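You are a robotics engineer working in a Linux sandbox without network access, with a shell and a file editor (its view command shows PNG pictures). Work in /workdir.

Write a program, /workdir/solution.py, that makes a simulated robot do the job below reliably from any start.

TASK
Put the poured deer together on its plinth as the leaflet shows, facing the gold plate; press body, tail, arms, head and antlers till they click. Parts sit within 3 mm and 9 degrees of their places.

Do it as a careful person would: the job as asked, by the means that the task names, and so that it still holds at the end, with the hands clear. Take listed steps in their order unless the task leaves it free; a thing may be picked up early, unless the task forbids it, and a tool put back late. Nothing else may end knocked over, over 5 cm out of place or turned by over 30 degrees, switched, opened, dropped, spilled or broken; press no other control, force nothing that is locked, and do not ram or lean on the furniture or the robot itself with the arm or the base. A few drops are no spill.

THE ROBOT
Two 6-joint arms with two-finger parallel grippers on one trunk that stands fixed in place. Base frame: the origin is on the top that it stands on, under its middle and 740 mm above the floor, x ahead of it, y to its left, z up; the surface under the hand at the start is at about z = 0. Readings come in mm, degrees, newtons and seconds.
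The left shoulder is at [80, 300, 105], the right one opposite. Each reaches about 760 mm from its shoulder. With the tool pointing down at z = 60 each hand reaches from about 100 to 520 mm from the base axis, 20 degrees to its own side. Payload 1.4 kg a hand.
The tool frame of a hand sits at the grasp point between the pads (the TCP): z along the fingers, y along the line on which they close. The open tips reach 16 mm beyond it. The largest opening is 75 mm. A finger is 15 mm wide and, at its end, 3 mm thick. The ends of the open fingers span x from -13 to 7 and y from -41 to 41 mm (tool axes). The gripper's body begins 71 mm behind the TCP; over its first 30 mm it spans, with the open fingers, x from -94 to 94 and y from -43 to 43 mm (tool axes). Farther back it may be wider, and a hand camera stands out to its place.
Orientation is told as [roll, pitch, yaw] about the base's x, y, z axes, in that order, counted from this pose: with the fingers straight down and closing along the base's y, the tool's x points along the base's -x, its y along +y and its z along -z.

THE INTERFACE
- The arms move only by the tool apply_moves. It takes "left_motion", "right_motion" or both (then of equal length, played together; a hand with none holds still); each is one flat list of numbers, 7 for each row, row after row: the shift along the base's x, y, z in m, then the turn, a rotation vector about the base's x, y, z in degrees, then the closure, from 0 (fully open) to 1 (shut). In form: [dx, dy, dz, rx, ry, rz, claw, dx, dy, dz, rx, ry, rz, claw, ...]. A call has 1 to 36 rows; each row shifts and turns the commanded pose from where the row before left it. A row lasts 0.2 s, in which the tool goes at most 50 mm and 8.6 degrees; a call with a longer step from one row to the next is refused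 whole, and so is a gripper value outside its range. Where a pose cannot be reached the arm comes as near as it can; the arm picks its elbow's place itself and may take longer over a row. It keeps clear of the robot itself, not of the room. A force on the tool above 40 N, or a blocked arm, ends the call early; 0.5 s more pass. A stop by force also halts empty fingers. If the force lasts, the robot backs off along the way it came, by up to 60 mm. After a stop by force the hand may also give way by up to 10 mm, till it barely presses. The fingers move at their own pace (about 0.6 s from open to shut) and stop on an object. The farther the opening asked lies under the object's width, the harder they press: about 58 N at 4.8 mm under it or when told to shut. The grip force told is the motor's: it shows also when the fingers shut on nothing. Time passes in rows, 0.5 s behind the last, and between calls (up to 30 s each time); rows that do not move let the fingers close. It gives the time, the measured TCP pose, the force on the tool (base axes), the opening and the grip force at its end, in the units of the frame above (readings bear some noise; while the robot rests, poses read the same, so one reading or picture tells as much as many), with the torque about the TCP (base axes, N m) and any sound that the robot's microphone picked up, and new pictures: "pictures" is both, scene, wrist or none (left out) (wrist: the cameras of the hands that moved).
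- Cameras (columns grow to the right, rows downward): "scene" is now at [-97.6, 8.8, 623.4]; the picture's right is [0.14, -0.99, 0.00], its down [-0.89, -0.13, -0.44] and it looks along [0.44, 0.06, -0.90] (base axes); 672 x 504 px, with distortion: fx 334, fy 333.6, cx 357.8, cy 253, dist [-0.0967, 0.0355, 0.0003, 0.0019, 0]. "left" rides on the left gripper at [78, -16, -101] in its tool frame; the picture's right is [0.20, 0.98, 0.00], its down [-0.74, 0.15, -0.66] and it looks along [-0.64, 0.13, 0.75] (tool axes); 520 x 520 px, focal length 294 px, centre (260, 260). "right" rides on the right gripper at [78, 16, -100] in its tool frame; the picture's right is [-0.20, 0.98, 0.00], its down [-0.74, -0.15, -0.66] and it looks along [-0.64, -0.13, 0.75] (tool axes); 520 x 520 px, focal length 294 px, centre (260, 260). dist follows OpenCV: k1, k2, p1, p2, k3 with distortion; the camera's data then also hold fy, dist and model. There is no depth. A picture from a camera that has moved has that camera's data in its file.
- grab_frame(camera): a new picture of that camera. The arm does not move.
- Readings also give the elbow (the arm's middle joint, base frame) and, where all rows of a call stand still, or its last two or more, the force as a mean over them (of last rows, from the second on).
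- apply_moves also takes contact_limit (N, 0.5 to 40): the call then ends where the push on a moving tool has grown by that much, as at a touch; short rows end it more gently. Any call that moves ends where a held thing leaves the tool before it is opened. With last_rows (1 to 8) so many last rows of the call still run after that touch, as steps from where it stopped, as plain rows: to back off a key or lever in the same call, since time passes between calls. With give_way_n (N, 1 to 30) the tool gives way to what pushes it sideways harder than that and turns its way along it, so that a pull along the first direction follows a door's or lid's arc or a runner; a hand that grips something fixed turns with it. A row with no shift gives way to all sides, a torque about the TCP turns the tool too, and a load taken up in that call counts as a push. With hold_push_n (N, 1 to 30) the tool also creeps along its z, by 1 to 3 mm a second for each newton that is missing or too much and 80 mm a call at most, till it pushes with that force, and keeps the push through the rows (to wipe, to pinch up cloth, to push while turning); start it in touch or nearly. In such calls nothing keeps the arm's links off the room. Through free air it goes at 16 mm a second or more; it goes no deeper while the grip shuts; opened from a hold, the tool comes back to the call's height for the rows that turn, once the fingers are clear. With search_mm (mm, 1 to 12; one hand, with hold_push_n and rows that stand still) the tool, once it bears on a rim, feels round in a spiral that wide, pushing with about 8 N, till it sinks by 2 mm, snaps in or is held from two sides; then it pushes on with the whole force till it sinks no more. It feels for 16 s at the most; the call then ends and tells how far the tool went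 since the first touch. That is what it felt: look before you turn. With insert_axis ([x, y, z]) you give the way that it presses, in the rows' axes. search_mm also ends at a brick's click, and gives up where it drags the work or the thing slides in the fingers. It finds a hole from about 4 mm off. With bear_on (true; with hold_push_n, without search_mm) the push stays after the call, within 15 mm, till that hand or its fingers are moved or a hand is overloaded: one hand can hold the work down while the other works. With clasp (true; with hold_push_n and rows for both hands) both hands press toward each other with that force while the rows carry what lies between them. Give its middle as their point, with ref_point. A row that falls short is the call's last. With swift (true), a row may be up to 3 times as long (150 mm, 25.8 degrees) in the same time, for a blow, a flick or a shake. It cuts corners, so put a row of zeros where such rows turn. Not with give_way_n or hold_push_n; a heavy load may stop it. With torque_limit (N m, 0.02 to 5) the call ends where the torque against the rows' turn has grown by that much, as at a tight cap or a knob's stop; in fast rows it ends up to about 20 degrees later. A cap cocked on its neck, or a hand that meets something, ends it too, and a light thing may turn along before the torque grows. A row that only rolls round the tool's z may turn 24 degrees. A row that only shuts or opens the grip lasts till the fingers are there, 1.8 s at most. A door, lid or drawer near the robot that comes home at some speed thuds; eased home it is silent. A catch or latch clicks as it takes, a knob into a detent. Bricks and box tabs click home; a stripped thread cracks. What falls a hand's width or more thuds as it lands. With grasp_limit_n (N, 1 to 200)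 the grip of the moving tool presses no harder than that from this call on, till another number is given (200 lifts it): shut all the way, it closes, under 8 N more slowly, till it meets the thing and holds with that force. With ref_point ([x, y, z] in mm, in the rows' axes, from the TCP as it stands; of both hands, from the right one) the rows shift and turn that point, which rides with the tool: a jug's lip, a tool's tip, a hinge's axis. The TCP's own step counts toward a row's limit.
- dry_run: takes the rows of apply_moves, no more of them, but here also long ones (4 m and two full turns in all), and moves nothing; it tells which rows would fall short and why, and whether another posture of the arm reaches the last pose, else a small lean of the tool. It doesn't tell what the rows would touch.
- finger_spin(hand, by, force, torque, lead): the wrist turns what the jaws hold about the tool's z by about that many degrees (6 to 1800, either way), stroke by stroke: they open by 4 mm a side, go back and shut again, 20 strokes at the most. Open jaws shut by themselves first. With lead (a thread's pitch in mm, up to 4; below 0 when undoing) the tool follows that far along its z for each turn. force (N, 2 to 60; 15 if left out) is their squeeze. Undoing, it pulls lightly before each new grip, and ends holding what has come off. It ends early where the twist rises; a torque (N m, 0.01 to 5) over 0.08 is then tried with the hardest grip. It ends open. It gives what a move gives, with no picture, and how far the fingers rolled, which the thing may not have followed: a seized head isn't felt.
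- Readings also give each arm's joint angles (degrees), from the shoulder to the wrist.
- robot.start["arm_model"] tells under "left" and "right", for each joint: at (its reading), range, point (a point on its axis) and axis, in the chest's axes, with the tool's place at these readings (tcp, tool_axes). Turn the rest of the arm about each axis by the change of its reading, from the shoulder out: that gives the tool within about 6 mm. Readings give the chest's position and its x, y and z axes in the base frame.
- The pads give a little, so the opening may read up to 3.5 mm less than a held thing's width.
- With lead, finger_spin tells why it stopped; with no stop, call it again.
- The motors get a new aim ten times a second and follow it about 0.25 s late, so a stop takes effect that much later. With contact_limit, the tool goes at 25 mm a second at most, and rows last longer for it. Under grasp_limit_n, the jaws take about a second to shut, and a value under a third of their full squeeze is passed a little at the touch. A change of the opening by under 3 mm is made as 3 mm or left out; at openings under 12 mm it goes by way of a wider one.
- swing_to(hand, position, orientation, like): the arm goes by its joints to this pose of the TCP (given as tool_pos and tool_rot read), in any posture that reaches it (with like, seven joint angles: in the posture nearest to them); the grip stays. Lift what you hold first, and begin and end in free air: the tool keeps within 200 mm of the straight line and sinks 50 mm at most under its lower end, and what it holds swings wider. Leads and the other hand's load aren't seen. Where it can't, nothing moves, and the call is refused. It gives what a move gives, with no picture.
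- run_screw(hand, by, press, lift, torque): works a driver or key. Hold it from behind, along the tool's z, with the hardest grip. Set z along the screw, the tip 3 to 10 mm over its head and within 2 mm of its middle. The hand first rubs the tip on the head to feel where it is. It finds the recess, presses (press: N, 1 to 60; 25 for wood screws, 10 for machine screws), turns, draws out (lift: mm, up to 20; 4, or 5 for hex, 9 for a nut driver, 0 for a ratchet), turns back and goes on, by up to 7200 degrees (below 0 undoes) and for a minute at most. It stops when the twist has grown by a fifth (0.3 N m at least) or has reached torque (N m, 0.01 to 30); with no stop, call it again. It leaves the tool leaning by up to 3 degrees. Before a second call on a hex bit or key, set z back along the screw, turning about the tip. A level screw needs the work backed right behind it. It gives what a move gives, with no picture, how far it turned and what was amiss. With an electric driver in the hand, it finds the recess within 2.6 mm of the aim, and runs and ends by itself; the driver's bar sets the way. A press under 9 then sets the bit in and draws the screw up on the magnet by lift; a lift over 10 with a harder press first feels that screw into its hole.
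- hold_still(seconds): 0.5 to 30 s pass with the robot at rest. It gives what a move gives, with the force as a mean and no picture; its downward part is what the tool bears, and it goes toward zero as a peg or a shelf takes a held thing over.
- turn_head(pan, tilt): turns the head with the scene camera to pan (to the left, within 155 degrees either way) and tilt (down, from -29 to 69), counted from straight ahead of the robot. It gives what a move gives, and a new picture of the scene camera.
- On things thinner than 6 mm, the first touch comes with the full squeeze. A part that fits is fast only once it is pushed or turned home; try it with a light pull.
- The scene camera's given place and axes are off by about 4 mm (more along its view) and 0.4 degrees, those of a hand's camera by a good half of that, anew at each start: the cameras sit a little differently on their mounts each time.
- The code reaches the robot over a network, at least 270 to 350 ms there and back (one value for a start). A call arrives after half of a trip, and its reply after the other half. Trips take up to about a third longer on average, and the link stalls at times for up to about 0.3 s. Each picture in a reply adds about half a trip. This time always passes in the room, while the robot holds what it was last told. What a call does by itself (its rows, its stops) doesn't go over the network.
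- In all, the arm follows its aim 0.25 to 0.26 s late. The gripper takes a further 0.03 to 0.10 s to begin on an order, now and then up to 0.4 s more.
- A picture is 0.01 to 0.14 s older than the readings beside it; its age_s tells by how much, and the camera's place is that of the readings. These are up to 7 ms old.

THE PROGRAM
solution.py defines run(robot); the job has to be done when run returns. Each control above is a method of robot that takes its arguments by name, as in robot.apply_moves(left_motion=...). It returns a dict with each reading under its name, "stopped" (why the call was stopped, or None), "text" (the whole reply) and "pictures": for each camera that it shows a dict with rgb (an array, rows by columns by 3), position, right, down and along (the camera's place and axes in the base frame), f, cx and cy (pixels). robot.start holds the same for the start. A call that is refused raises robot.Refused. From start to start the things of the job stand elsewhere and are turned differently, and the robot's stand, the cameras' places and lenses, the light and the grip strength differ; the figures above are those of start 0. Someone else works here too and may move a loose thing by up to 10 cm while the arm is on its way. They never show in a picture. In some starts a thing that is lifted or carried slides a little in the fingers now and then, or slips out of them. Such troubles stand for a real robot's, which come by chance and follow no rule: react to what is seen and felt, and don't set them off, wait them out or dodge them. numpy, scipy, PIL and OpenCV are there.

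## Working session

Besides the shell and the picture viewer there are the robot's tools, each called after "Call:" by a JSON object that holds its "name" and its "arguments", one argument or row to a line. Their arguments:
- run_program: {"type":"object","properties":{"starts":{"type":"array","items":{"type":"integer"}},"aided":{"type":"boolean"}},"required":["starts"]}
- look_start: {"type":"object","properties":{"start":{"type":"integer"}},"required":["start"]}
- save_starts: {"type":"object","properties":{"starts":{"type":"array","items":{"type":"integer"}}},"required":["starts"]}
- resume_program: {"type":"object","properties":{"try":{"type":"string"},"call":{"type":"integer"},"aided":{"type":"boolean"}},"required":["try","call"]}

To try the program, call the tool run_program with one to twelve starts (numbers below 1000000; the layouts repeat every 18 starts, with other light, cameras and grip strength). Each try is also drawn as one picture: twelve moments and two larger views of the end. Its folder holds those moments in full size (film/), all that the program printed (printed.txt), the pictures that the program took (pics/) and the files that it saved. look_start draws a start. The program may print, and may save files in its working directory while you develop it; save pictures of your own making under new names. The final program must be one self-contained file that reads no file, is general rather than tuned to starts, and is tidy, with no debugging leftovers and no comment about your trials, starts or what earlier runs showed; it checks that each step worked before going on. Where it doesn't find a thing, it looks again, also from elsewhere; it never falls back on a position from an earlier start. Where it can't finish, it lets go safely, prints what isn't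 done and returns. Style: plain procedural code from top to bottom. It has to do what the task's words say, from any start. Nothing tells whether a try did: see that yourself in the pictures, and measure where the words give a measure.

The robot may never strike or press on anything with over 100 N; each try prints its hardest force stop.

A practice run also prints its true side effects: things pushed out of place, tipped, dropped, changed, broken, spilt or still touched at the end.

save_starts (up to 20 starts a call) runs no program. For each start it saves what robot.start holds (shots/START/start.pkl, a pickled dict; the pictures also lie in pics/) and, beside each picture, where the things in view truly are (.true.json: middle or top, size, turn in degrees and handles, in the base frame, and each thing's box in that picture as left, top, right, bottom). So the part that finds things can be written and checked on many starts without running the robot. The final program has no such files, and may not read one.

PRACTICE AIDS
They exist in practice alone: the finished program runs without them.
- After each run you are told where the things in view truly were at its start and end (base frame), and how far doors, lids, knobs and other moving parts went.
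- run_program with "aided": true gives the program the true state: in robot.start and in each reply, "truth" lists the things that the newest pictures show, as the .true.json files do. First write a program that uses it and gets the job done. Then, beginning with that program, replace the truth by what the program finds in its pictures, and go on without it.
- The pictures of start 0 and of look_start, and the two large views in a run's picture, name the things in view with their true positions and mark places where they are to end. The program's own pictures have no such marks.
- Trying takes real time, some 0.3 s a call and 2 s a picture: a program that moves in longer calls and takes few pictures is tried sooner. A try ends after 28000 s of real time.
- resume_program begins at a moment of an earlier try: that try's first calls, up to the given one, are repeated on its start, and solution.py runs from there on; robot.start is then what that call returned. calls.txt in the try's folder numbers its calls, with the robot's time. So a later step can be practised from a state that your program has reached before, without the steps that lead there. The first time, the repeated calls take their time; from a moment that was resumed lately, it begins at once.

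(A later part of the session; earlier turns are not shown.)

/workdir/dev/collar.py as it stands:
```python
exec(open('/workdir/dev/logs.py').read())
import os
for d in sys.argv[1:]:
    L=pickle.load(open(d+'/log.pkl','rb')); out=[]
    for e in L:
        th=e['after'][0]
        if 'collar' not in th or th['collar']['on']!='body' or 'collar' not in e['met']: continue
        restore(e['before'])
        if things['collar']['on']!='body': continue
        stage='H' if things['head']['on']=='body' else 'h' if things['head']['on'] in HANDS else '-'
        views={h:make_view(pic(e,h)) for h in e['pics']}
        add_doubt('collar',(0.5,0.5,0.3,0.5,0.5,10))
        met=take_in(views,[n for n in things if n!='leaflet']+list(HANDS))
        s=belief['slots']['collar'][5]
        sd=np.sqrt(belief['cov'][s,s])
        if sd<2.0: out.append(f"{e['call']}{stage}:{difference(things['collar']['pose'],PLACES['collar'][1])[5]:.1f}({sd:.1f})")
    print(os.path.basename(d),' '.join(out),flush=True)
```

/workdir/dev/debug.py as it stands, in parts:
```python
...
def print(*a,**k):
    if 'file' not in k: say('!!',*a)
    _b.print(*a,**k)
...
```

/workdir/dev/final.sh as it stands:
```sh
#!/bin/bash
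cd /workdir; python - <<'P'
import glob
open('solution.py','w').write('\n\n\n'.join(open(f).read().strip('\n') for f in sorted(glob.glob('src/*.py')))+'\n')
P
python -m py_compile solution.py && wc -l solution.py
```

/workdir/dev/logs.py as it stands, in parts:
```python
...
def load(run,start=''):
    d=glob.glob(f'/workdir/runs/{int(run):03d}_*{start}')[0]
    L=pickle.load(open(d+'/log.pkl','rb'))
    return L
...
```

```bash
cd /workdir; cat src/70_moves.py; cat src/55_grasps.py
```

```text
# ---------------------------------------------------------------- moving

ROW_MM, ROW_DEGREES, MOST_ROWS, OPENING = 36, 7, 36, 75
REST = np.zeros(6)
ABOVE_ALL = 100


class Trouble(Exception):
    """A step did not work as it should."""


def row(hand, step):
    return [float(x) for x in (*np.divide(step[:3], 1000), *step[3:], hands[hand]["closure"])]


def motion(hand, steps):
    return {hand + "_motion": [x for step in steps for x in row(hand, step)]}


def mark_fallen(name):
    """Guess that a part lies on the table under where it was."""
    x, y, _ = middle_of(name, pose_of(name))
    things[name].update(fallen=True, fell_from=pose_of(name))
    place_thing(name, None, standing(x, y) @ rest_pose(name, RESTS[kind_of(name)][0]), np.ones(6))


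def play(robot, **order):
    """Play rows, and note what the robot then reads, has heard and still holds."""
    try:
        reply = robot.apply_moves(**order)
    except robot.Refused as refusal:
        raise Trouble(f"a move was refused: {refusal}") from None
    belief["clicks"] += "snap" in str(reply.get("heard"))
    for hand in HANDS:
        hands[hand]["read"], hands[hand]["width"] = read_pose(reply, hand), reply[hand + "_grip_width"]
    for hand in HANDS:
        name = held_by(hand)
        if name and hands[hand]["width"] < 1.5:
            mark_fallen(name)
            raise Trouble(f"the {name} has slipped out of the {hand} hand")
    return reply


def drive(robot, hand, steps, **options):
    """Play rows that each shift and turn the hand by one of the steps."""
    return play(robot, **motion(hand, steps), **options)


def steps_through(poses):
    return [difference(b, a) for a, b in zip(poses, poses[1:])]


def steps_along(hand, q):
    """The steps from the hand's present pose through the true joint angles q[n]."""
    return steps_through([hands[hand]["read"]] + [reading_at(hand, angles) for angles in q])


def rows_played(reply, count):
    """How many of so many rows were played before one fell short."""
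    short_row = re.search(r"out of reach\D*(\d+)", reply["text"])
    return int(short_row[1]) - 1 if short_row else count


def follow(robot, hand, q):
    """Move through the joint angles q[n] in free air. An arm that can't go on draws back a little the way it came."""
    way = [joints_now(hand), *q]
    ends = arm_balls(hand, np.array([way[0], way[-1]]), hands[hand]["width"])
    now, then = gaps_to_things(ends[:, ON_FINGERS:], poses_without(held_by(hand)))
    if then < min(now, 0) - 1:
        raise Trouble(f"there is no room for the {hand} arm")
    for first in range(0, len(q), MOST_ROWS):
        stretch = q[first:first + MOST_ROWS]
        reply = drive(robot, hand, steps_along(hand, stretch))
        if reply["stopped"]:
            drive(robot, hand, [REST] * 3)
            raise Trouble(f"the {hand} arm stopped on its way: {reply['stopped']}")
        played = rows_played(reply, len(stretch))
        if played < len(stretch) and np.linalg.norm(difference(reading_at(hand, stretch[-1]), hands[hand]["read"])) > 4:
            impasses[hand].append(joints_now(hand))
            drive(robot, hand, steps_along(hand, way[first + played::-1][:4]))
            raise Trouble(f"the {hand} arm can't go on")


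def joint_line(hand, a, b, mm, degrees):
    """Joint angles from after a up to b, in even steps no longer than so many mm and degrees at the tool."""
    T = tool_at(hand, np.linspace(a, b, 9))
    shift = np.linalg.norm(np.diff(T[:, :3, 3], axis=0), axis=1).max()
    swing = Rotation.from_matrix(T[1:, :3, :3] @ T[:-1, :3, :3].transpose(0, 2, 1)).magnitude().max()
    return np.linspace(a, b, int(8 * max(shift / mm, np.degrees(swing) / degrees)) + 2)[1:]


def straight_line(hand, T, mm):
    """Joint angles that take the tool straight to T in steps no longer than mm."""
    start = pose_of(hand)
    way = difference(T, start)
    count = int(max(np.linalg.norm(way[:3]) / mm, np.linalg.norm(way[3:]) / min(mm / 2, ROW_DEGREES))) + 1
    q = joints_at(hand, np.array([nudged(start, way * i / count) for i in range(1, count + 1)]))
    if room_at(hand, q[-1]) < min(room_at(hand, joints_now(hand)), -6):
        raise Trouble(f"the {hand} arm does not reach that far")
    return q


def glide(robot, hand, T, mm=10):
    follow(robot, hand, straight_line(hand, T, mm))


def settle(robot, hand, T, within):
    """Bring the tool to T in spite of the joints' friction, asking less and less where they stick and slip."""
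        miss = difference(T, pose_of(hand))
        if np.linalg.norm(miss * (1, 1, 0.5, 0.5, 0.5, 0.3)) < within * max(tried / 3, 1):
            break
        glide(robot, hand, nudged(pose_of(hand), max(1 - tried / 10, 0.6) * miss), 5)


def set_opening(robot, hand, width):
    closure = float(np.clip(1 - width / OPENING, 0, 1))
    if closure != hands[hand]["closure"]:
        hands[hand]["closure"] = closure
        return drive(robot, hand, [REST])


def way_through(hand, nodes, margin, high):
    """The shortest way from the first node to the second that keeps the margin (mm) wherever its ends allow it, or None.

    A high way also keeps the fingers above all that someone may have pushed under them, but for a steep rise and descent.
    """
    width = hands[hand]["width"]
    gaps, room, tips = free_gaps(hand, nodes, width), room_at(hand, nodes), tool_at(hand, nodes[:2]) @ FINGERTIPS
    usable = (room > min(room[:2].min() - 0.5, margin / 3)) & (gaps > min(gaps[:2].min() + 2, margin))
    usable[:2] = True
    nodes, gaps, room = nodes[usable], gaps[usable], room[usable]
    lengths = np.linalg.norm((nodes[:, None] - nodes[None]) * (1, 1, 1, 0.6, 0.6, 0.3), axis=-1) + 8

    def too_low(q):
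        tip = tool_at(hand, q) @ FINGERTIPS
        floor = (tips[:, 2] + np.linalg.norm(tip[:, None, :2] - tips[:, :2], axis=-1) - 25).min(1)
        return high & (tip[:, 2] < np.minimum(floor, ABOVE_ALL))

    lengths[too_low(nodes)] = np.inf
    clear = set()
    for _ in range(150):
        before = dijkstra(lengths, indices=0, return_predecessors=True)[1]
        if before[1] < 0:
            break
        way = [1]
        while way[0]:
            way.insert(0, before[way[0]])
        for a, b in zip(way, way[1:]):
            if (a, b) not in clear:
                q = joint_line(hand, nodes[a], nodes[b], 7, 2.5)
                gone = np.arange(1, len(q) + 1)
                needed = np.minimum(np.minimum(gaps[a] + gone, gaps[b] + gone[::-1] - 1) - 1.5, margin)
                cramped = room_at(hand, q).min() < min(room[a], room[b], margin / 2) - 1
                if cramped or too_low(q).any() or (free_gaps(hand, q, width) < needed).any():
                    lengths[a, b] = lengths[b, a] = np.inf
                    break
                clear.add((a, b))
        else:
            return nodes[way]
    return None


def route(hand, goal):
    """The corners of a clear way in joint space from where the arm is to goal, or None."""
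    ends, chance = np.array([joints_now(hand), goal]), np.random.default_rng(0)
    nodes = [*ends, PARKED, *chance.uniform((-60, -40, 60, -10, 60, -60), (70, 20, 130, 75, 120, 60), (40, 6))]
    for q in ends:
        T = base_error(hand, arm_error(hand)) @ tool_at(hand, q)
        nodes += [joints_at(hand, raised(backed(T, back), up)) for back, up in ((0, 25), (0, 60), (0, 120), (25, 0), (60, 0), (50, 60))]
        nodes += [q + (0, -lift, bend, 0, 0, 0) for lift, bend in ((8, 0), (20, 0), (20, 15), (40, 25))]
    for margin, high, extra in ((12, not held_by(hand), 0), (12, False, 10), (5, False, 40)):
        nodes += [q + chance.normal(0, spread, 6) for q in ends for spread in np.linspace(3, 20, extra)]
        corners = way_through(hand, np.array(nodes), margin, high)
        if corners is not None:
            return corners
    return None


def travel(robot, hand, goal):
    """Take the arm to the joint angles goal on a way that is clear of everything."""
    if np.abs(goal - joints_now(hand)).max() < 1:
        return
    corners = route(hand, goal)
    if corners is None:
        raise Trouble(f"no clear way for the {hand} arm")
    rows = []
    for a, b in zip(corners, corners[1:]):
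        q = np.vstack([a, joint_line(hand, a, b, ROW_MM, ROW_DEGREES)])
        rows += [0.6 * q[0] + 0.4 * q[1], *(q[:-1] + q[1:])[1:] / 2, 0.2 * q[-2] + 0.8 * q[-1], q[-1]]
    follow(robot, hand, rows)


def open_in_the_clear(robot, hand, width):
    """Change the opening where the fingers can't catch anything by it."""
    widths = np.linspace(hands[hand]["width"], width, 6)
    spots = [joints_now(hand) - (0, lift, 0, 0, 0, 0) for lift in (0, 8, 16, 30)]
    clear = (q for q in spots if room_at(hand, q) > 0 and free_gaps(hand, np.tile(q, (6, 1)), widths).min() > 8)
    travel(robot, hand, next(clear, PARKED))
    set_opening(robot, hand, width)


def back_away(robot, hand):
    """Draw the fingers straight back until they are clear."""
    backs = np.arange(4, 80, 4)
    q = joints_at(hand, np.array([backed(pose_of(hand), back) for back in backs]))
    gaps = np.where(room_at(hand, q) > 0.5, free_gaps(hand, q, hands[hand]["width"]), -np.inf)
    possible = np.minimum.accumulate(np.where(backs > BACK_OFF, gaps, np.inf)) > 1
    best = np.argmax(np.where(possible, np.minimum(gaps, 13) + 100 * np.minimum(backs, BACK_OFF), -np.inf))
    glide(robot, hand, backed(pose_of(hand), backs[best]), 7)


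def park(robot, *arms):
    """Take arms out of the way, in an order in which they get past each other."""
    arms = [hand for hand in arms if np.abs(PARKED - joints_now(hand)).max() > 10]
    if len(arms) == 2 and route(arms[0], PARKED) is None:
        arms.reverse()
    for hand in arms:
        travel(robot, hand, PARKED)
# ---------------------------------------------------------------- grasps


def fan(*azimuths, lean=0):
    """Closing lines across an axis that leans from z toward x; each is the y axis of a frame."""
    return [about(1, lean) @ about(2, azimuth - 90) for azimuth in azimuths]


# Where a thing may be pinched: the point, the lines along which the fingers may close, and what speaks against that pinch.
ALL_ROUND = fan(*range(0, 180, 15))
PINCHES = {
    "plinth": [((0, 0, 48), fan(0), 0)],
    "leg": [((0, 0, 20), ALL_ROUND, 0)],
    "body": [((0, 0, 55), ALL_ROUND, 0), ((0, 0, 30), fan(90), 0.5)],
    "tail": [((0, 3.8, 11), ALL_ROUND, 0), ((0, 3.8, 11), fan(0, lean=20) + fan(0, lean=-20), 0.5)],
    "arm": [((6.5, 0, 5.5), fan(90), 0), ((6.5, 0, 5.5), fan(78, 102), 1), ((20.7, 0, -12.9), fan(90), 1),
            ((21.8, 0, -17), fan(0, 15, -15, 35, -35, lean=-15), 1), ((22.8, 0, -21), fan(0, 15, -15, lean=-15), 1.5),
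            ((16, 0, -11.5), fan(0, lean=66), 3)],
    "collar": [((0, 0, 7), ALL_ROUND, 0)],
    "head": [((0, 0, 18), [about(0, slant) for slant in (0, 12, -12)], 0), ((0, 0, 18), fan(0), 1),
             ((0, 0, 23), fan(0, lean=90), 1)],
    "antler": [((3, 0, 17), fan(90), 0), ((0, 0, 7.5), ALL_ROUND, 0.5), ((6, 0, 31), fan(90), 1), ((13, 0, 23.5), fan(90), 2),
               ((0, 0, -5), fan(90), 1.5)],
}
PAD_SPOTS = ((-1, 0, 12), (-2, 0, 6))


@cache
def skin(name, spacing=1.3):
    """Points spread over the surface of a thing."""
    shape, chance, points = SHAPES[name], np.random.default_rng(0), []
    for piece in shape["pieces"]:
        if piece["planes"] is not None:
            corners = shape["corners"][piece["index"]]
            faces = corners[ConvexHull(corners).simplices]
            area = np.linalg.norm(np.cross(faces[:, 1] - faces[:, 0], faces[:, 2] - faces[:, 0]), axis=1) / 2
            chosen = chance.choice(len(faces), int(area.sum() / spacing ** 2), p=area / area.sum())
            points += [corners, np.einsum("nk,nkd->nd", chance.dirichlet((1, 1, 1), len(chosen)), faces[chosen])]
    return np.vstack(points)


def pinch(points):
    """Where the two pads meet a part's skin (tool's frame), how steeply it slopes there, and how little the hand may be off.

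    The last is a cost for a part that juts out beside the pads, or falls away just behind the fingers' tips.
    """
    x, y, z = points.T
    front, back, inner = (np.interp(-z, -FINGER_CUTS[:, 0], column) for column in FINGER_CUTS.T[1:4])
    inside = np.minimum(np.minimum(FINGER_CUTS[0, 0] - z, front - x), (x - back) * 0.75)
    if (inside > 1.2).sum() < 10 or z.min() < -48:
        return None
    touches, slope, ledge, brink = [], 0, 0, 0
    for side in BOTH:
        out = side * y - inner
        widest = out[inside > 0].max()
        touches.append(points[(inside > 0) & (out > widest - 0.15)].mean(0))
        slope = max(slope, (out[inside > -1.2].max() - out[inside > 1.2].max()) / 2.4)
        ledge = max(ledge, out[inside > -3].max() - widest)
        brink = max(brink, widest - out[(inside > 0) & (z < 11.7)].max(initial=-np.inf))
    return touches, slope, max(ledge - 0.8, 0) + np.clip(brink - 1.5, 0, 3)


@cache
def grasps_of(name):
    """Poses of the tool in a part's frame, with the part's width there and a cost."""
    points, found = skin(name), []
    for point, lines, dislike in PINCHES[kind_of(name)]:
        tilts = np.arange(-180, 180, 7.5 if name == "collar" else 15 if len(lines) > 5 else 10)
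        for line, tilt, flip, spot in product(lines, tilts, (0, 180), PAD_SPOTS):
            R = line @ about(1, tilt) @ FINGERS_DOWN @ about(2, flip)
            G = frame(point - R @ spot, R)
            met = pinch(apply(inverse(G), points))
            if met is None:
                continue
            (a, b), slope, risk = met
            askew = np.hypot(*(b - a)[::2]) / (b - a)[1]
            if slope < 0.4 and askew < 0.4 and (b - a)[1] < 66 and np.hypot(*((a + b) / 2 - spot)[::2]) < 12:
                found.append((G @ frame((0, (a + b)[1] / 2, 0)), (b - a)[1], dislike + 4 * slope + 4 * askew + risk))
    return tuple(np.array(column) for column in zip(*found))
```

```bash
cd /workdir; python - <<'P'
import pickle
M=pickle.load(open('runs/047_start309/moves.pkl','rb'))
calls=[(c,k,kw) for c,k,kw,r in M if 463<=c<=484]
src='''import numpy as np
CALLS=%r
def run(robot):
    def show(c,r):
        t=[(x['name'],x['centre'],x.get('yaw'),x.get('tilt')) for x in (r.get('truth') or []) if any(w in x['name'] for w in ('collar','head','plinth','body'))]
        print(c,r.get('heard'),t)
    show(0,robot.start)
    for c,k,kw in CALLS:
        kw=dict(kw); kw['pictures']='both'
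        show(c,robot.apply_moves(**kw))
''' % ([(c,k,{a:(float(b) if hasattr(b,'dtype') else b) for a,b in kw.items()}) for c,k,kw in calls],)
open('solution.py','w').write(src)
P
python -m py_compile solution.py; wc solution.py
```

```text
   10   991 19187 solution.py
```

Call:
{"name": "resume_program", "arguments": {
  "try": "047_start309",
  "call": 462,
  "aided": true
}}

```text
start 309: the program ran to its end; ended at 1321 s after 22 calls; force stops 0; side effects: none; picture: runs/049_start309/film.png
truly, at the start (base frame, mm): figure plinth middle [180.0, 83.0, 32.0], turned 2.0 degrees; deer leg middle [489.0, -57.0, 18.0], turned -172.0 degrees; deer leg middle [396.0, -70.0, 18.0], turned -150.0 degrees; bell collar middle [383.0, -1.0, 6.0], turned -35.0 degrees; deer body middle [510.0, 242.0, 37.0], turned 109.0 degrees; deer head middle [311.0, 356.0, 23.0], turned 159.0 degrees; deer tail middle [292.0, -172.0, 51.0], turned -96.0 degrees; deer arm middle [465.0, -321.0, 10.0], turned 153.0 degrees; antler middle [286.0, -129.0, 61.0], turned 174.0 degrees; deer arm middle [245.0, -178.0, 10.0], turned -50.0 degrees; antler middle [272.0, -254.0, 61.0], turned -6.0 degrees; figure parts rack middle [289.0, -171.0, 22.0], turned -96.0 degrees; deer leaflet middle [666.0, -35.0, 133.0], turned -91.0 degrees
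truly, at the end (base frame, mm): figure plinth middle [210.0, 106.0, 32.0], turned -18.0 degrees; deer leg middle [194.0, 112.0, 32.0], turned 82.0 degrees; bell collar middle [209.0, 102.0, 106.0], turned -18.0 degrees; deer body middle [212.0, 111.0, 87.0], turned -18.0 degrees; deer head middle [209.0, 102.0, 135.0], turned -17.0 degrees; deer tail middle [221.0, 139.0, 74.0], turned -18.0 degrees; antler middle [286.0, -129.0, 61.0], turned 174.0 degrees; deer arm middle [176.0, 118.0, 89.0], turned -19.0 degrees; antler middle [272.0, -254.0, 61.0], turned -6.0 degrees; figure parts rack middle [288.0, -172.0, 22.0], turned -96.0 degrees
, 104.0, 141.0], -17.0, 1)]
473 None [('figure plinth', [211.0, 108.0, 32.0], -19.0, 0), ('bell collar', [209.0, 103.0, 106.0], -20.0, 0), ('deer body', [212.0, 113.0, 87.0], -19.0, 0), ('deer head', [210.0, 104.0, 141.0], -17.0, 0)]
474 None [('figure plinth', [210.0, 106.0, 32.0], -18.0, 0), ('bell collar', [209.0, 102.0, 106.0], -19.0, 0), ('deer body', [212.0, 111.0, 87.0], -18.0, 0), ('deer head', [209.0, 103.0, 141.0], -17.0, 1)]
475 None [('figure plinth', [210.0, 106.0, 32.0], -18.0, 0), ('bell collar', [209.0, 101.0, 106.0], -19.0, 0), ('deer body', [212.0, 111.0, 87.0], -18.0, 0), ('deer head', [209.0, 103.0, 141.0], -17.0, 1)]
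476 None [('figure plinth', [210.0, 106.0, 32.0], -18.0, 0), ('bell collar', [209.0, 101.0, 106.0], -19.0, 0), ('deer body', [212.0, 111.0, 87.0], -18.0, 0), ('deer head', [209.0, 102.0, 140.0], -17.0, 1)]
477 None [('figure plinth', [210.0, 106.0, 32.0], -18.0, 0), ('bell collar', [209.0, 102.0, 106.0], -19.0, 0), ('deer body', [212.0, 111.0, 87.0], -18.0, 0), ('deer head', [209.0, 102.0, 140.0], -16.0, 1)]
478 None [('figure plinth', [210.0, 106.0, 32.0], -18.0, 0), ('bell collar', [209.0, 102.0, 106.0], -18.0, 0), ('deer body', [212.0, 111.0, 87.0], -18.0, 0), ('deer head', [209.0, 102.0, 138.0], -17.0, 1)]
479 snap [('figure plinth', [210.0, 106.0, 32.0], -18.0, 0), ('bell collar', [209.0, 101.0, 106.0], -18.0, 0), ('deer body', [212.0, 111.0, 87.0], -18.0, 0), ('deer head', [209.0, 102.0, 135.0], -17.0, 0)]
480 None [('figure plinth', [210.0, 106.0, 32.0], -18.0, 0), ('bell collar', [209.0, 102.0, 106.0], -18.0, 0), ('deer body', [212.0, 111.0, 87.0], -18.0, 0), ('deer head', [209.0, 102.0, 135.0], -17.0, 0)]
481 None [('figure plinth', [210.0, 106.0, 32.0], -18.0, 0), ('bell collar', [209.0, 102.0, 106.0], -18.0, 0), ('deer body', [212.0, 111.0, 87.0], -18.0, 0), ('deer head', [209.0, 102.0, 135.0], -17.0, 0)]
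482 None [('figure plinth', [210.0, 106.0, 32.0], -18.0, 0), ('bell collar', [209.0, 102.0, 106.0], -18.0, 0), ('deer body', [212.0, 111.0, 87.0], -18.0, 0), ('deer head', [209.0, 102.0, 135.0], -17.0, 0)]
483 None [('figure plinth', [210.0, 106.0, 32.0], -18.0, 0), ('bell collar', [209.0, 102.0, 106.0], -18.0, 0), ('deer body', [212.0, 111.0, 87.0], -18.0, 0), ('deer head', [209.0, 102.0, 135.0], -17.0, 0)]
484 None [('figure plinth', [210.0, 106.0, 32.0], -18.0, 0), ('bell collar', [209.0, 102.0, 106.0], -18.0, 0), ('deer body', [212.0, 111.0, 87.0], -18.0, 0), ('deer head', [209.0, 102.0, 135.0], -17.0, 0)]
```

```bash
cd /workdir; cp solution.py dev/replay_309.txt; dev/final.sh; cmp solution.py /tmp/solution_048.py && echo same-as-048; sed -e "s/figure //; s/deer //g; s/bell //" runs/049_start309/printed.txt | cut -c1-220; python - <<'P'
import pickle
M=pickle.load(open('/workdir/runs/047_start309/moves.pkl','rb'))
for c,k,kw,r in M:
    if 462<=c<=484: print(c,r['time_s'],r.get('left_tool_pos'),r.get('left_tool_rot'),r.get('heard'))
P
```

```text
2914 solution.py
same-as-048
0 None [('plinth', [209.0, 106.0, 32.0], -19.0, 0), ('collar', [208.0, 102.0, 106.0], -19.0, 0), ('body', [211.0, 111.0, 87.0], -19.0, 0), ('head', [210.0, 102.0, 149.0], -20.0, 1)]
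463 None [('plinth', [210.0, 106.0, 32.0], -19.0, 0), ('collar', [208.0, 102.0, 106.0], -19.0, 0), ('body', [211.0, 111.0, 87.0], -19.0, 0), ('head', [209.0, 103.0, 143.0], -19.0, 1)]
464 None [('plinth', [210.0, 106.0, 32.0], -19.0, 0), ('collar', [208.0, 102.0, 106.0], -19.0, 0), ('body', [211.0, 111.0, 87.0], -19.0, 0), ('head', [209.0, 103.0, 143.0], -20.0, 1)]
465 None [('plinth', [210.0, 106.0, 32.0], -19.0, 0), ('collar', [208.0, 102.0, 106.0], -19.0, 0), ('body', [211.0, 111.0, 87.0], -19.0, 0), ('head', [209.0, 103.0, 142.0], -17.0, 1)]
466 None [('plinth', [210.0, 107.0, 32.0], -18.0, 0), ('collar', [208.0, 102.0, 106.0], -18.0, 0), ('body', [211.0, 111.0, 87.0], -18.0, 0), ('head', [209.0, 103.0, 142.0], -16.0, 0)]
467 None [('plinth', [210.0, 107.0, 32.0], -17.0, 0), ('collar', [208.0, 102.0, 106.0], -18.0, 0), ('body', [211.0, 111.0, 87.0], -18.0, 0), ('head', [209.0, 103.0, 142.0], -17.0, 1)]
468 None [('plinth', [210.0, 107.0, 32.0], -18.0, 0), ('collar', [208.0, 102.0, 106.0], -18.0, 0), ('body', [211.0, 112.0, 87.0], -18.0, 0), ('head', [209.0, 103.0, 142.0], -20.0, 1)]
469 None [('plinth', [210.0, 108.0, 32.0], -21.0, 0), ('collar', [208.0, 103.0, 106.0], -22.0, 0), ('body', [212.0, 112.0, 87.0], -21.0, 0), ('head', [209.0, 104.0, 142.0], -23.0, 1)]
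470 None [('plinth', [210.0, 108.0, 32.0], -21.0, 0), ('collar', [208.0, 103.0, 106.0], -22.0, 0), ('body', [212.0, 112.0, 87.0], -22.0, 0), ('head', [209.0, 104.0, 141.0], -22.0, 1)]
471 None [('plinth', [210.0, 108.0, 32.0], -20.0, 0), ('collar', [209.0, 103.0, 106.0], -21.0, 0), ('body', [212.0, 113.0, 87.0], -20.0, 0), ('head', [209.0, 104.0, 141.0], -18.0, 1)]
472 None [('plinth', [210.0, 108.0, 32.0], -19.0, 0), ('collar', [209.0, 103.0, 106.0], -20.0, 0), ('body', [212.0, 113.0, 87.0], -19.0, 0), ('head', [209.0, 104.0, 141.0], -17.0, 1)]
473 None [('plinth', [211.0, 108.0, 32.0], -19.0, 0), ('collar', [209.0, 103.0, 106.0], -20.0, 0), ('body', [212.0, 113.0, 87.0], -19.0, 0), ('head', [210.0, 104.0, 141.0], -17.0, 0)]
474 None [('plinth', [210.0, 106.0, 32.0], -18.0, 0), ('collar', [209.0, 102.0, 106.0], -19.0, 0), ('body', [212.0, 111.0, 87.0], -18.0, 0), ('head', [209.0, 103.0, 141.0], -17.0, 1)]
475 None [('plinth', [210.0, 106.0, 32.0], -18.0, 0), ('collar', [209.0, 101.0, 106.0], -19.0, 0), ('body', [212.0, 111.0, 87.0], -18.0, 0), ('head', [209.0, 103.0, 141.0], -17.0, 1)]
476 None [('plinth', [210.0, 106.0, 32.0], -18.0, 0), ('collar', [209.0, 101.0, 106.0], -19.0, 0), ('body', [212.0, 111.0, 87.0], -18.0, 0), ('head', [209.0, 102.0, 140.0], -17.0, 1)]
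477 None [('plinth', [210.0, 106.0, 32.0], -18.0, 0), ('collar', [209.0, 102.0, 106.0], -19.0, 0), ('body', [212.0, 111.0, 87.0], -18.0, 0), ('head', [209.0, 102.0, 140.0], -16.0, 1)]
478 None [('plinth', [210.0, 106.0, 32.0], -18.0, 0), ('collar', [209.0, 102.0, 106.0], -18.0, 0), ('body', [212.0, 111.0, 87.0], -18.0, 0), ('head', [209.0, 102.0, 138.0], -17.0, 1)]
479 snap [('plinth', [210.0, 106.0, 32.0], -18.0, 0), ('collar', [209.0, 101.0, 106.0], -18.0, 0), ('body', [212.0, 111.0, 87.0], -18.0, 0), ('head', [209.0, 102.0, 135.0], -17.0, 0)]
480 None [('plinth', [210.0, 106.0, 32.0], -18.0, 0), ('collar', [209.0, 102.0, 106.0], -18.0, 0), ('body', [212.0, 111.0, 87.0], -18.0, 0), ('head', [209.0, 102.0, 135.0], -17.0, 0)]
481 None [('plinth', [210.0, 106.0, 32.0], -18.0, 0), ('collar', [209.0, 102.0, 106.0], -18.0, 0), ('body', [212.0, 111.0, 87.0], -18.0, 0), ('head', [209.0, 102.0, 135.0], -17.0, 0)]
482 None [('plinth', [210.0, 106.0, 32.0], -18.0, 0), ('collar', [209.0, 102.0, 106.0], -18.0, 0), ('body', [212.0, 111.0, 87.0], -18.0, 0), ('head', [209.0, 102.0, 135.0], -17.0, 0)]
483 None [('plinth', [210.0, 106.0, 32.0], -18.0, 0), ('collar', [209.0, 102.0, 106.0], -18.0, 0), ('body', [212.0, 111.0, 87.0], -18.0, 0), ('head', [209.0, 102.0, 135.0], -17.0, 0)]
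484 None [('plinth', [210.0, 106.0, 32.0], -18.0, 0), ('collar', [209.0, 102.0, 106.0], -18.0, 0), ('body', [212.0, 111.0, 87.0], -18.0, 0), ('head', [209.0, 102.0, 135.0], -17.0, 0)]
462 1271.3 [209.5, 102.1, 150.6] [-0.9, -11.1, -20.8] None
463 1284.3 [208.7, 102.4, 145.7] [-0.9, -11.5, -20.5] None
464 1285.8 [209.2, 102.7, 144.4] [-0.8, -11.3, -20.5] None
465 1287.2 [208.6, 101.8, 143.9] [-0.7, -11.1, -18.3] None
466 1288.7 [209.6, 102.4, 144.0] [-0.3, -11.4, -16.9] None
467 1290.2 [209.4, 102.6, 143.9] [-0.4, -11.3, -18.3] None
468 1291.8 [209.5, 102.8, 143.7] [-0.7, -11.0, -21.0] None
469 1293.3 [208.7, 103.3, 143.6] [-0.9, -11.0, -24.6] None
470 1294.7 [209.4, 104.1, 143.5] [-0.8, -11.1, -23.0] None
471 1296.2 [209.5, 103.8, 143.2] [-0.5, -11.2, -19.3] None
472 1297.6 [209.5, 103.0, 143.6] [-0.6, -11.3, -18.2] None
473 1299.1 [209.5, 102.7, 143.4] [-0.7, -11.3, -18.2] None
474 1306.0 [209.9, 100.8, 143.3] [-1.0, -11.7, -17.6] None
475 1308.0 [210.4, 101.1, 142.5] [-1.2, -11.6, -17.4] None
476 1309.8 [210.2, 101.3, 141.3] [-0.9, -11.6, -17.6] None
477 1311.7 [210.1, 100.9, 139.5] [-0.9, -11.5, -17.6] None
478 1313.6 [209.0, 102.2, 135.5] [-0.5, -10.7, -17.8] None
479 1315.4 [209.1, 102.2, 132.0] [-0.4, -10.8, -17.7] snap
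480 1318.3 [210.3, 100.8, 137.1] [-1.3, -12.1, -17.4] None
481 1319.3 [210.2, 100.8, 137.1] [-1.3, -12.1, -17.4] None
482 1322.1 [210.0, 100.5, 137.4] [-1.4, -12.1, -17.4] None
483 1324.4 [202.0, 107.8, 176.3] [-0.6, -11.0, -17.6] None
484 1325.5 [202.0, 107.8, 176.4] [-0.6, -11.1, -17.6] None
```

```bash
cd /workdir; export OMP_NUM_THREADS=1 OPENBLAS_NUM_THREADS=1
sed -i "s/        restore(e\['before'\])/        if th.get('gold antler',{}).get('on')=='head' and th.get('blue antler',{}).get('on')!='head': continue\n        restore(e['before'])/" dev/collar.py
ls -d runs/045_* runs/046_* runs/047_* > /tmp/list.txt; wc -l /tmp/list.txt
(nohup python dev/collar.py $(sed -n '1~2p' /tmp/list.txt) > /tmp/c1.txt 2>&1 &) ; (nohup python dev/collar.py $(sed -n '2~2p' /tmp/list.txt) > /tmp/c2.txt 2>&1 &)
ls runs/048_start325/pics | grep png | tail -90 | tr '\n' ' '; cat dev/util.py | head -40
```

```text
36 /tmp/list.txt
306_left.png 313_left.png 316_left.png 317_scene.png 321_right.png 323_right.png 327_right.png 335_right.png 340_left.png 340_right.png 342_left.png 342_right.png 344_left.png 344_right.png 353_left.png 353_right.png 357_left.png 359_left.png 364_left.png 364_right.png 371_left.png 374_left.png 375_scene.png 378_left.png 380_left.png 384_left.png 389_left.png 391_left.png 395_left.png 395_right.png 400_left.png 400_right.png 403_left.png 403_right.png 404_scene.png 408_left.png 411_left.png 416_left.png 418_left.png 425_left.png 425_right.png 445_left.png 449_left.png 450_scene.png 454_left.png 456_left.png 459_left.png 467_left.png 471_left.png 471_right.png 474_left.png 474_right.png 477_left.png 477_right.png 486_left.png 486_right.png 489_right.png 491_right.png 497_left.png 497_right.png 500_left.png 500_right.png 503_left.png 503_right.png 507_left.png 509_left.png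 512_left.png 520_left.png 523_left.png 524_scene.png 528_right.png 530_right.png 534_right.png 538_right.png 540_right.png 542_right.png 547_left.png 547_right.png 549_left.png 549_right.png 553_left.png 553_right.png 557_left.png 560_left.png 565_left.png 567_left.png 570_left.png 570_right.png 577_left.png 581_left.png np.set_printoptions(precision=2, suppress=True, linewidth=180)
def tiles(ims,cols,out='/workdir/view/a.png'):
    ims=list(ims)
    while len(ims)%cols: ims.append(ims[0]*0)
    cv2.imwrite(out,np.vstack([np.hstack(ims[i:i+cols]) for i in range(0,len(ims),cols)]))
def crop_overlay(view,rgb,things,centre_cam,half_mm,size=390,label='',gamma=1):
    uv=project(view,np.array(centre_cam)); half=int(min(250,half_mm*view['focal'][0]/centre_cam[2]))
    x,y=np.clip(np.round(uv).astype(int),-100,700); sc=size/(2*half)
    if gamma!=1: rgb=(255*(rgb/255.)**gamma).astype(np.uint8)
    im=cv2.copyMakeBorder(rgb[:,:,::-1],400,400,400,400,0)[y-half+400:y+half+400,x-half+400:x+half+400]
    im=cv2.resize(im,(size,size),interpolation=cv2.INTER_CUBIC)
    l=outlines(view,things,2) if things else None
    if l is not None:
        for p in l['pixel']: cv2.circle(im,tuple(np.round((p-[x-half,y-half]+0.5)*sc-0.5).astype(int).tolist()),1 if sc>1.5 else 0,(0,255,255),-1)
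    if view['dist'] is None: im=im[::-1,::-1].copy()
    cv2.putText(im,label,(5,15),0,0.5,(255,255,0),1)
    return im
def truth_poses(T):
    """poses of upright things from a truth list"""
    out={}
    def cen(t,off=(0,0),z=0,dyaw=0): return standing(*t['centre'][:2],z,t['yaw']+dyaw)@frame((-off[0],-off[1],0))
    rack=[t for t in T if 'rack' in t['name']]
    for t in T:
        n=t['name']
        if 'plinth' in n: out['plinth']=cen(t)
        elif 'leg' in n: out['leg2' if 'leg1' in out else 'leg1']=cen(t)
        elif 'collar' in n: out['collar']=cen(t,(0,-4.7))
        elif 'body' in n: out['body']=cen(t,(0,5))
        elif 'head' in n: out['head']=cen(t,(0,-4.3))
        elif 'rack' in n: out['rack']=cen(t)
    return out
def start_truth(s):
    th=[]
    for c in ['scene','left','right']:
        for x in json.load(open(f'/workdir/shots/{s}/pics/000_{c}.true.json'))['things']:
            if not any(x['centre']==y['centre'] for y in th): th.append(x)
    return th
ARM_REST={'orange arm':(np.array([[0.2,0.15,0.97,416.41],[0.96,0.16,-0.22,59.48],[-0.18,0.98,-0.11,11.46],[0,0,0,1]]),standing(408,73,0,78)),
 'green arm':(np.array([[0.05,0.05,-1,247.67],[0.99,-0.1,0.05,-172.5],[-0.1,-0.99,-0.05,10.42],[0,0,0,1]]),standing(260,-161,0,-92))}
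def truth_all(T):
```

```bash
cd /workdir; python - <<'P'
import cv2,numpy as np,json
ns=['391_left','395_left','395_right','400_left','400_right','403_left','403_right','418_left','425_left','425_right','445_left','449_left']
ims=[]
for n in ns:
    im=cv2.imread(f'runs/048_start325/pics/{n}.png')[::-1,::-1].copy(); im=cv2.resize(im,(390,390)); cv2.putText(im,n,(5,15),0,0.5,(255,255,0),1); ims.append(im)
cv2.imwrite('view/a.png',np.vstack([np.hstack(ims[i:i+4]) for i in range(0,12,4)]))
print(open('runs/048_start325/pics/403_left.json').read()[:800])
P
grep -n grab_frame runs/048_start325/calls.txt | tail -8; sed -n '360,420p' runs/048_start325/calls.txt | awk '{printf "%s:%s ", $1,$2}'
```

```text
{"position": [318.6, 191.1, 228.3], "right": [-0.26, 0.9656, -0.0001], "down": [0.5897, 0.1588, 0.7918], "along": [0.7646, 0.2058, -0.6107], "f": 293.7, "cx": 260.0, "cy": 260.0, "age_s": 0.114}
112:112 318.9 s grab_frame
156:156 410.6 s grab_frame
215:215 549.7 s grab_frame
276:276 700.6 s grab_frame
332:332 825.5 s grab_frame
360:360 882.0 s grab_frame
404:404 981.5 s grab_frame
475:475 1164.4 s grab_frame
360:882.0 361:888.6 362:889.8 363:893.6 364:894.6 365:896.2 366:897.8 367:898.8 368:900.3 369:901.4 370:902.8 371:904.4 372:905.4 373:911.9 374:912.9 375:922.8 376:924.0 377:925.0 378:926.0 379:927.0 380:928.1 381:929.1 382:940.4 383:941.8 384:943.2 385:944.7 386:946.1 387:947.5 388:948.9 389:950.5 390:951.9 391:953.3 392:954.9 393:956.7 394:963.8 395:965.7 396:967.5 397:969.3 398:971.1 399:973.9 400:974.9 401:977.3 402:979.5 403:980.6 404:981.5 405:990.6 406:992.0 407:995.7 408:996.7 409:998.8 410:999.8 411:1001.2 412:1002.9 413:1003.9 414:1005.3 415:1006.3 416:1007.3 417:1008.4 418:1009.4 419:1010.6 420:1012.2 
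```

View /workdir/view/a.png

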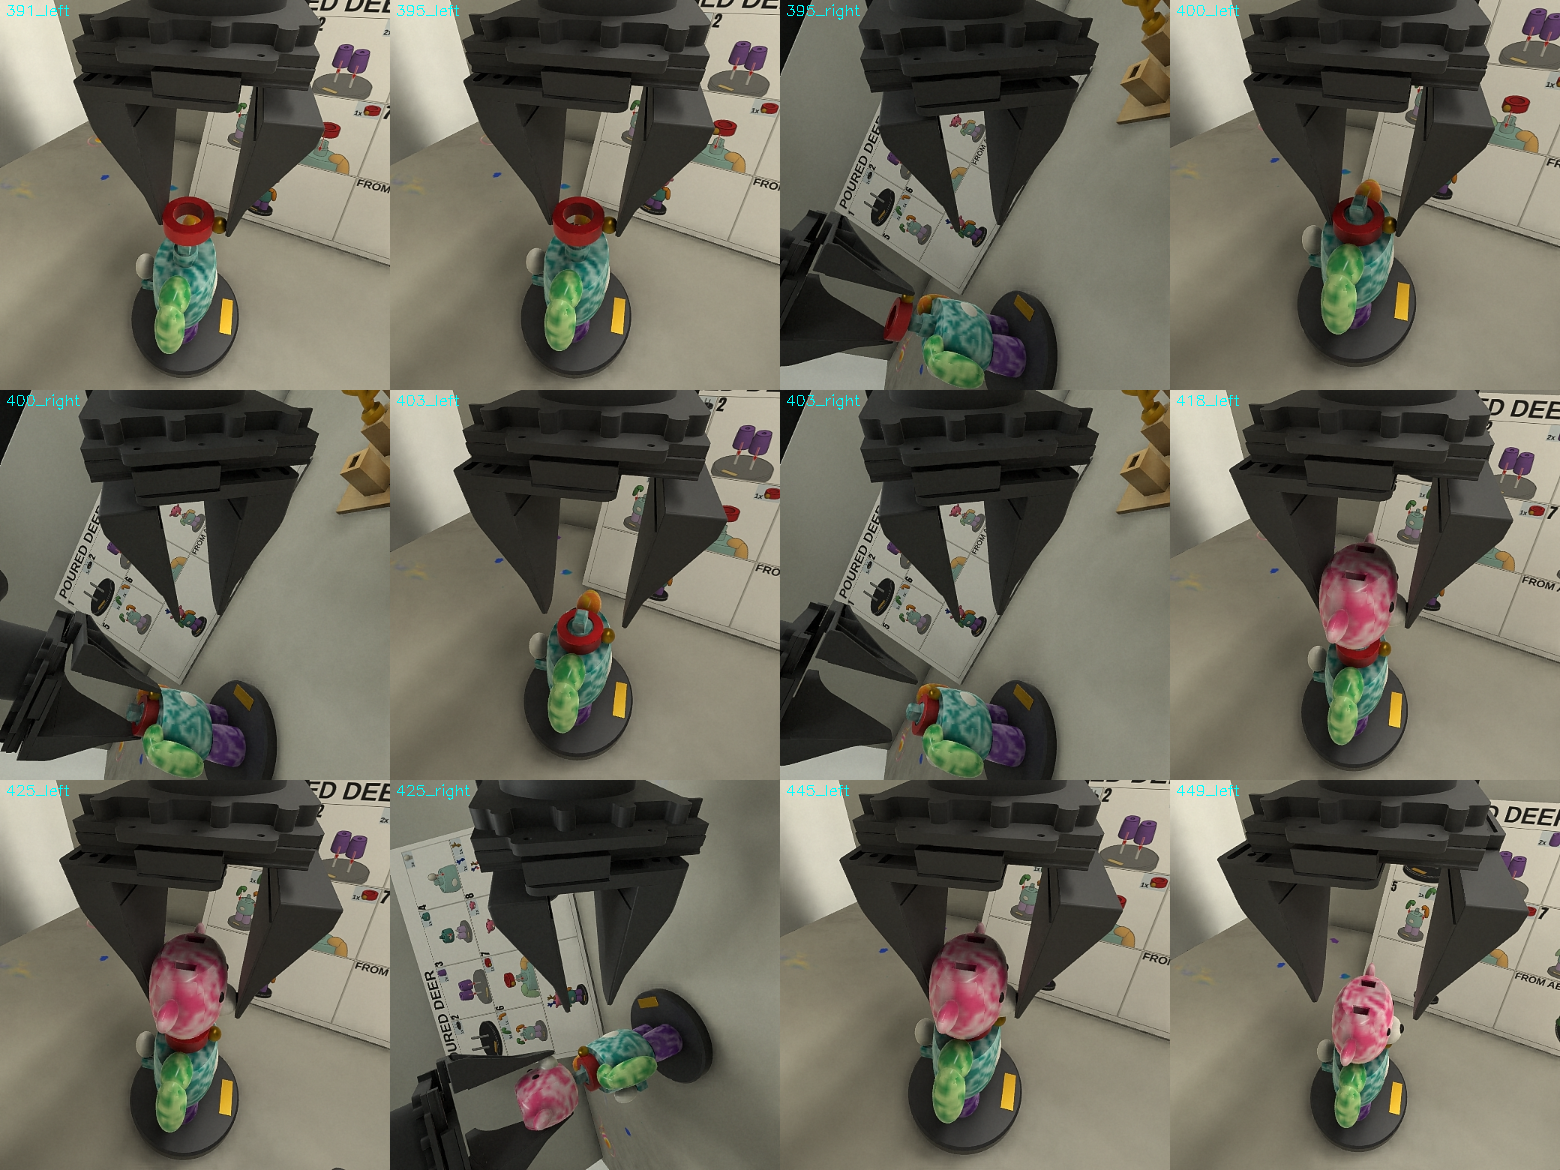

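```bash
cd /workdir; cat > solution.py <<'P'
def run(robot):
    r = robot.grab_frame(camera="scene")
    print([(x['name'], x['centre'], x.get('yaw'), x.get('tilt')) for x in (r.get('truth') or []) if any(w in x['name'] for w in ('collar', 'head', 'plinth', 'body'))])
P
```

```text
(no output)
```

Call:
{"name": "resume_program", "arguments": {
  "try": "048_start325",
  "call": 393,
  "aided": true
}}

```text
start 325: the program ran to its end; ended at 957 s after 1 calls; force stops 0; side effects: deer head is still touched; picture: runs/050_start325/film.png
truly, at the start (base frame, mm): figure plinth middle [414.0, 221.0, 32.0], turned 7.0 degrees; deer leg middle [156.0, -31.0, 18.0], turned -61.0 degrees; deer leg middle [309.0, 7.0, 18.0], turned 111.0 degrees; bell collar middle [272.0, -104.0, 6.0], turned -22.0 degrees; deer body middle [475.0, 28.0, 37.0], turned -121.0 degrees; deer head middle [172.0, 211.0, 23.0], turned -2.0 degrees; deer tail middle [415.0, -143.0, 51.0], turned -87.0 degrees; deer arm middle [251.0, -257.0, 10.0], turned 139.0 degrees; antler middle [402.0, -102.0, 61.0], turned -177.0 degrees; deer arm middle [312.0, -178.0, 10.0], turned -42.0 degrees; antler middle [408.0, -227.0, 61.0], turned 3.0 degrees; figure parts rack middle [411.0, -143.0, 22.0], turned -87.0 degrees; deer leaflet middle [654.0, 61.0, 133.0], turned -95.0 degrees
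truly, at the end (base frame, mm): figure plinth middle [417.0, 222.0, 32.0], turned 6.0 degrees; deer leg middle [434.0, 224.0, 32.0], turned 19.0 degrees; deer leg middle [401.0, 220.0, 32.0], turned 178.0 degrees; bell collar middle [418.0, 217.0, 106.0], turned 11.0 degrees; deer body middle [417.0, 227.0, 87.0], turned 6.0 degrees; deer head middle [417.0, 218.0, 142.0], turned 7.0 degrees; deer tail middle [414.0, 256.0, 74.0], turned 5.0 degrees; deer arm middle [453.0, 226.0, 89.0], turned 6.0 degrees; antler middle [402.0, -102.0, 61.0], turned -177.0 degrees; deer arm middle [382.0, 218.0, 89.0], turned 6.0 degrees; deer leaflet middle [654.0, 61.0, 133.0], turned -95.0 degrees; figure parts rack middle [411.0, -143.0, 22.0], turned -87.0 degrees
[('figure plinth', [417.0, 222.0, 32.0], 6.0, 0), ('bell collar', [418.0, 217.0, 106.0], 11.0, 0), ('deer body', [417.0, 227.0, 87.0], 6.0, 0), ('deer head', [417.0, 218.0, 142.0], 7.0, 1)]
```

Call:
{"name": "resume_program", "arguments": {
  "try": "048_start325",
  "call": 403,
  "aided": true
}}

```text
start 325: the program ran to its end; ended at 981 s after 1 calls; force stops 0; side effects: none; picture: runs/051_start325/film.png
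truly, at the start (base frame, mm): figure plinth middle [414.0, 221.0, 32.0], turned 7.0 degrees; deer leg middle [156.0, -31.0, 18.0], turned -61.0 degrees; deer leg middle [309.0, 7.0, 18.0], turned 111.0 degrees; bell collar middle [272.0, -104.0, 6.0], turned -22.0 degrees; deer body middle [475.0, 28.0, 37.0], turned -121.0 degrees; deer head middle [172.0, 211.0, 23.0], turned -2.0 degrees; deer tail middle [415.0, -143.0, 51.0], turned -87.0 degrees; deer arm middle [251.0, -257.0, 10.0], turned 139.0 degrees; antler middle [402.0, -102.0, 61.0], turned -177.0 degrees; deer arm middle [312.0, -178.0, 10.0], turned -42.0 degrees; antler middle [408.0, -227.0, 61.0], turned 3.0 degrees; figure parts rack middle [411.0, -143.0, 22.0], turned -87.0 degrees; deer leaflet middle [654.0, 61.0, 133.0], turned -95.0 degrees
truly, at the end (base frame, mm): figure plinth middle [417.0, 222.0, 32.0], turned 6.0 degrees; deer leg middle [401.0, 220.0, 32.0], turned 178.0 degrees; bell collar middle [419.0, 217.0, 106.0], turned 16.0 degrees; deer body middle [417.0, 227.0, 87.0], turned 6.0 degrees; deer head middle [418.0, 218.0, 136.0], turned 7.0 degrees; deer tail middle [414.0, 256.0, 74.0], turned 5.0 degrees; antler middle [402.0, -102.0, 61.0], turned -177.0 degrees; deer arm middle [382.0, 218.0, 89.0], turned 6.0 degrees; antler middle [408.0, -227.0, 61.0], turned 3.0 degrees; deer leaflet middle [654.0, 61.0, 133.0], turned -95.0 degrees; figure parts rack middle [411.0, -143.0, 22.0], turned -87.0 degrees
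[('figure plinth', [417.0, 222.0, 32.0], 6.0, 0), ('bell collar', [419.0, 217.0, 106.0], 16.0, 0), ('deer body', [417.0, 227.0, 87.0], 6.0, 0), ('deer head', [418.0, 218.0, 136.0], 7.0, 1)]
```

```bash
cd /workdir; dev/final.sh; cat /tmp/c1.txt /tmp/c2.txt | sed -E 's/\([0-9.]+\)//g' | cut -c1-330
```

```text
2914 solution.py
045_start1023 465-:0.5 480h:-0.1 486h:-0.3 505H:-0.3 508H:-0.7 513H:-1.3 566H:-0.1 572H:-0.2 613H:0.0 616H:0.0
045_start246 351-:0.5 372h:2.4 416H:0.4 499H:-0.6 502H:-0.6
045_start260 378-:-0.2 396h:0.3 398h:-0.4 402h:-1.3 405h:-1.9 407h:-1.6
045_start262 581-:2.8 595h:2.7 597h:2.6 597h:2.6 600h:2.9
045_start264 376-:1.0 396h:2.2 440H:0.9 440H:1.0 508H:1.3 511H:0.5
045_start266 480-:-0.1 531h:0.1 531h:0.1 533h:-0.6 536h:-0.9 538h:-1.0 578H:-2.9 580H:-2.3 589H:-3.4 593H:-3.0 596H:-3.0 596H:-2.9 606H:-2.7 611H:-2.4 611H:-2.4
046_start261 401-:-0.8 421h:-1.2 423h:-0.2 432h:-1.1 435h:-1.1 454H:-0.2 457H:-0.6 480H:-2.5 562H:-1.3 565H:-1.3
046_start269 662-:-0.8 688-:0.1 714h:0.0 738-:-0.6 757-:-0.7 797h:-0.6 799h:-1.0 805h:-0.1 824H:-1.6 827H:-2.0 870H:-3.1 874H:-1.5 880H:-1.2 925H:-2.3 929H:-1.5 936H:-1.6 939H:-0.8
046_start271 350-:-0.8 362h:-1.2 364h:-0.7 364h:-0.5 368h:-1.0 373h:-1.2 388H:-1.1 411H:-0.1 413H:-1.2 413H:-1.1 427H:-0.6 430H:-0.6 437H:-0.3 514H:1.8
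046_start273 439-:-0.7 471-:-0.5 473-:-0.3 475-:0.2 481h:-0.5 483h:-0.4 485h:-1.1 488h:-0.2 507H:-2.1 559H:-2.5 563H:-1.9 566H:-1.3 636H:-2.4 639H:-2.1
046_start276 340-:1.0 356h:0.6 358h:0.8 361h:0.8 380H:3.4 383H:3.3 408H:3.5 411H:3.4 496H:3.1 499H:3.6
046_start283 
047_start283 428-:0.8 433-:1.6 442h:0.6 444h:0.1 450h:-0.4 450h:-0.4 488H:3.4 495H:4.1
047_start300 406-:0.2 427h:2.1 466H:0.9 471H:0.9 582H:0.8 585H:0.1
047_start302 411-:-0.1 486h:-0.4 488h:-0.3 491h:-0.2 526H:-0.5 526H:-0.6 528H:0.4 532H:-0.8 537H:-0.3
047_start304 378-:0.5 395h:0.0 397h:-0.2 400h:0.5 418H:-0.5 421H:0.7 437H:2.0 437H:2.0 442H:1.3 449H:1.7 456H:1.4 520H:1.6 523H:1.7
047_start309 416-:-0.8 443-:-1.0 445-:-2.2 447-:-1.4 452h:-1.6 454h:-1.2 456h:-0.8 462h:-0.3 481H:-5.6 544H:-5.9 544H:-5.8 547H:-5.6 547H:-5.7 552H:-5.6 552H:-5.5 625H:-4.5 628H:-4.8
047_start313 461-:0.1 477h:-0.3 479h:-0.6 482h:0.0 487h:-0.1 506H:0.1 527H:-0.9 535H:1.9 536H:1.9 610H:0.5 613H:-0.6 616H:-0.7 621H:-0.3 624H:-0.1
045_start1049 360-:-0.4 375h:-0.3 375h:-0.5 377h:-0.9 382h:-0.6 397H:-1.1 400H:-0.6 415H:-0.2 419H:-0.1 419H:-0.1 504H:-0.3 508H:0.2 511H:0.3 524H:0.3 527H:-0.3
045_start257 435-:-0.4 451h:-0.3 457h:0.3 489H:0.1 497H:-0.4 541H:-2.5 545H:-0.6 549H:-0.4 560H:-0.2 563H:-0.6
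045_start261 
045_start263 400-:-0.6 416h:-0.5 418h:-0.3 421h:-0.6 441H:-1.1 464H:0.5 471H:0.1 520H:1.0
045_start265 389-:0.3 408h:0.3 410h:-0.3 417h:-0.3 420h:-0.1 459H:0.6 463H:1.0
045_start267 432-:-0.2 447h:0.5 453h:0.2 472H:-0.0 475H:-0.2 531H:-0.3 571H:-0.1 574H:0.1
046_start268 351-:-1.3 370h:-1.0 372h:-1.1 376h:-0.7 392H:-0.5 395H:-0.7 414H:1.2 418H:0.3 424H:0.4 430H:0.0 508H:0.2 511H:0.9
046_start270 352-:-0.2 397h:0.1 399h:-0.1 405h:-0.1 424H:0.8 451H:0.1 498H:-2.5 501H:-1.7
046_start272 440-:0.5 480h:-0.4 482h:-0.0 485h:-0.2 561H:-2.3 566H:-0.4 569H:-0.3 575H:0.1
046_start274 385-:-0.7 399h:-0.4 401h:0.0 401h:-0.0 405h:-0.0 407h:0.4 424H:1.0 427H:0.2 446H:0.6 451H:-0.5 526H:0.8 529H:0.6
046_start278 411-:0.7 426h:1.3 428h:1.2 432h:1.1 434h:1.4
046_start284 370-:-0.2 416h:-0.7 418h:-0.8 424h:-0.8 459H:-0.3 466H:-0.4 527H:2.4
047_start299 451-:-0.0 470h:-0.5 472h:-0.5 476h:-0.6 516H:1.6 522H:2.4 526H:2.2 585H:2.8
047_start301 379-:0.5 395h:0.7 397h:0.2 401h:-0.0 443H:0.4 447H:0.2 447H:0.2
047_start303 437-:1.3 452h:1.5 458h:1.3 478H:1.3 481H:1.3 545H:1.4 584H:1.2 587H:1.2
047_start305 374-:-0.9 418h:-0.8 420h:-0.8 426h:-1.0 445H:1.6 448H:0.7 502H:1.8 507H:1.8 507H:1.8 558H:1.7 561H:1.0 569H:1.0 572H:1.3
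047_start311 451-:-0.6 471h:-1.0 478h:-0.2 512H:-1.3 519H:-0.8 557H:-2.2 561H:-1.4 565H:-0.8 572H:-1.1 575H:-1.2
047_start316 402-:0.1 428-:0.0 449h:-1.0 456h:-0.7 463h:-0.3 545H:-0.8 545H:-0.8 547H:-1.5 559H:-1.0 562H:-0.3 620H:-0.3 638H:-0.4
```

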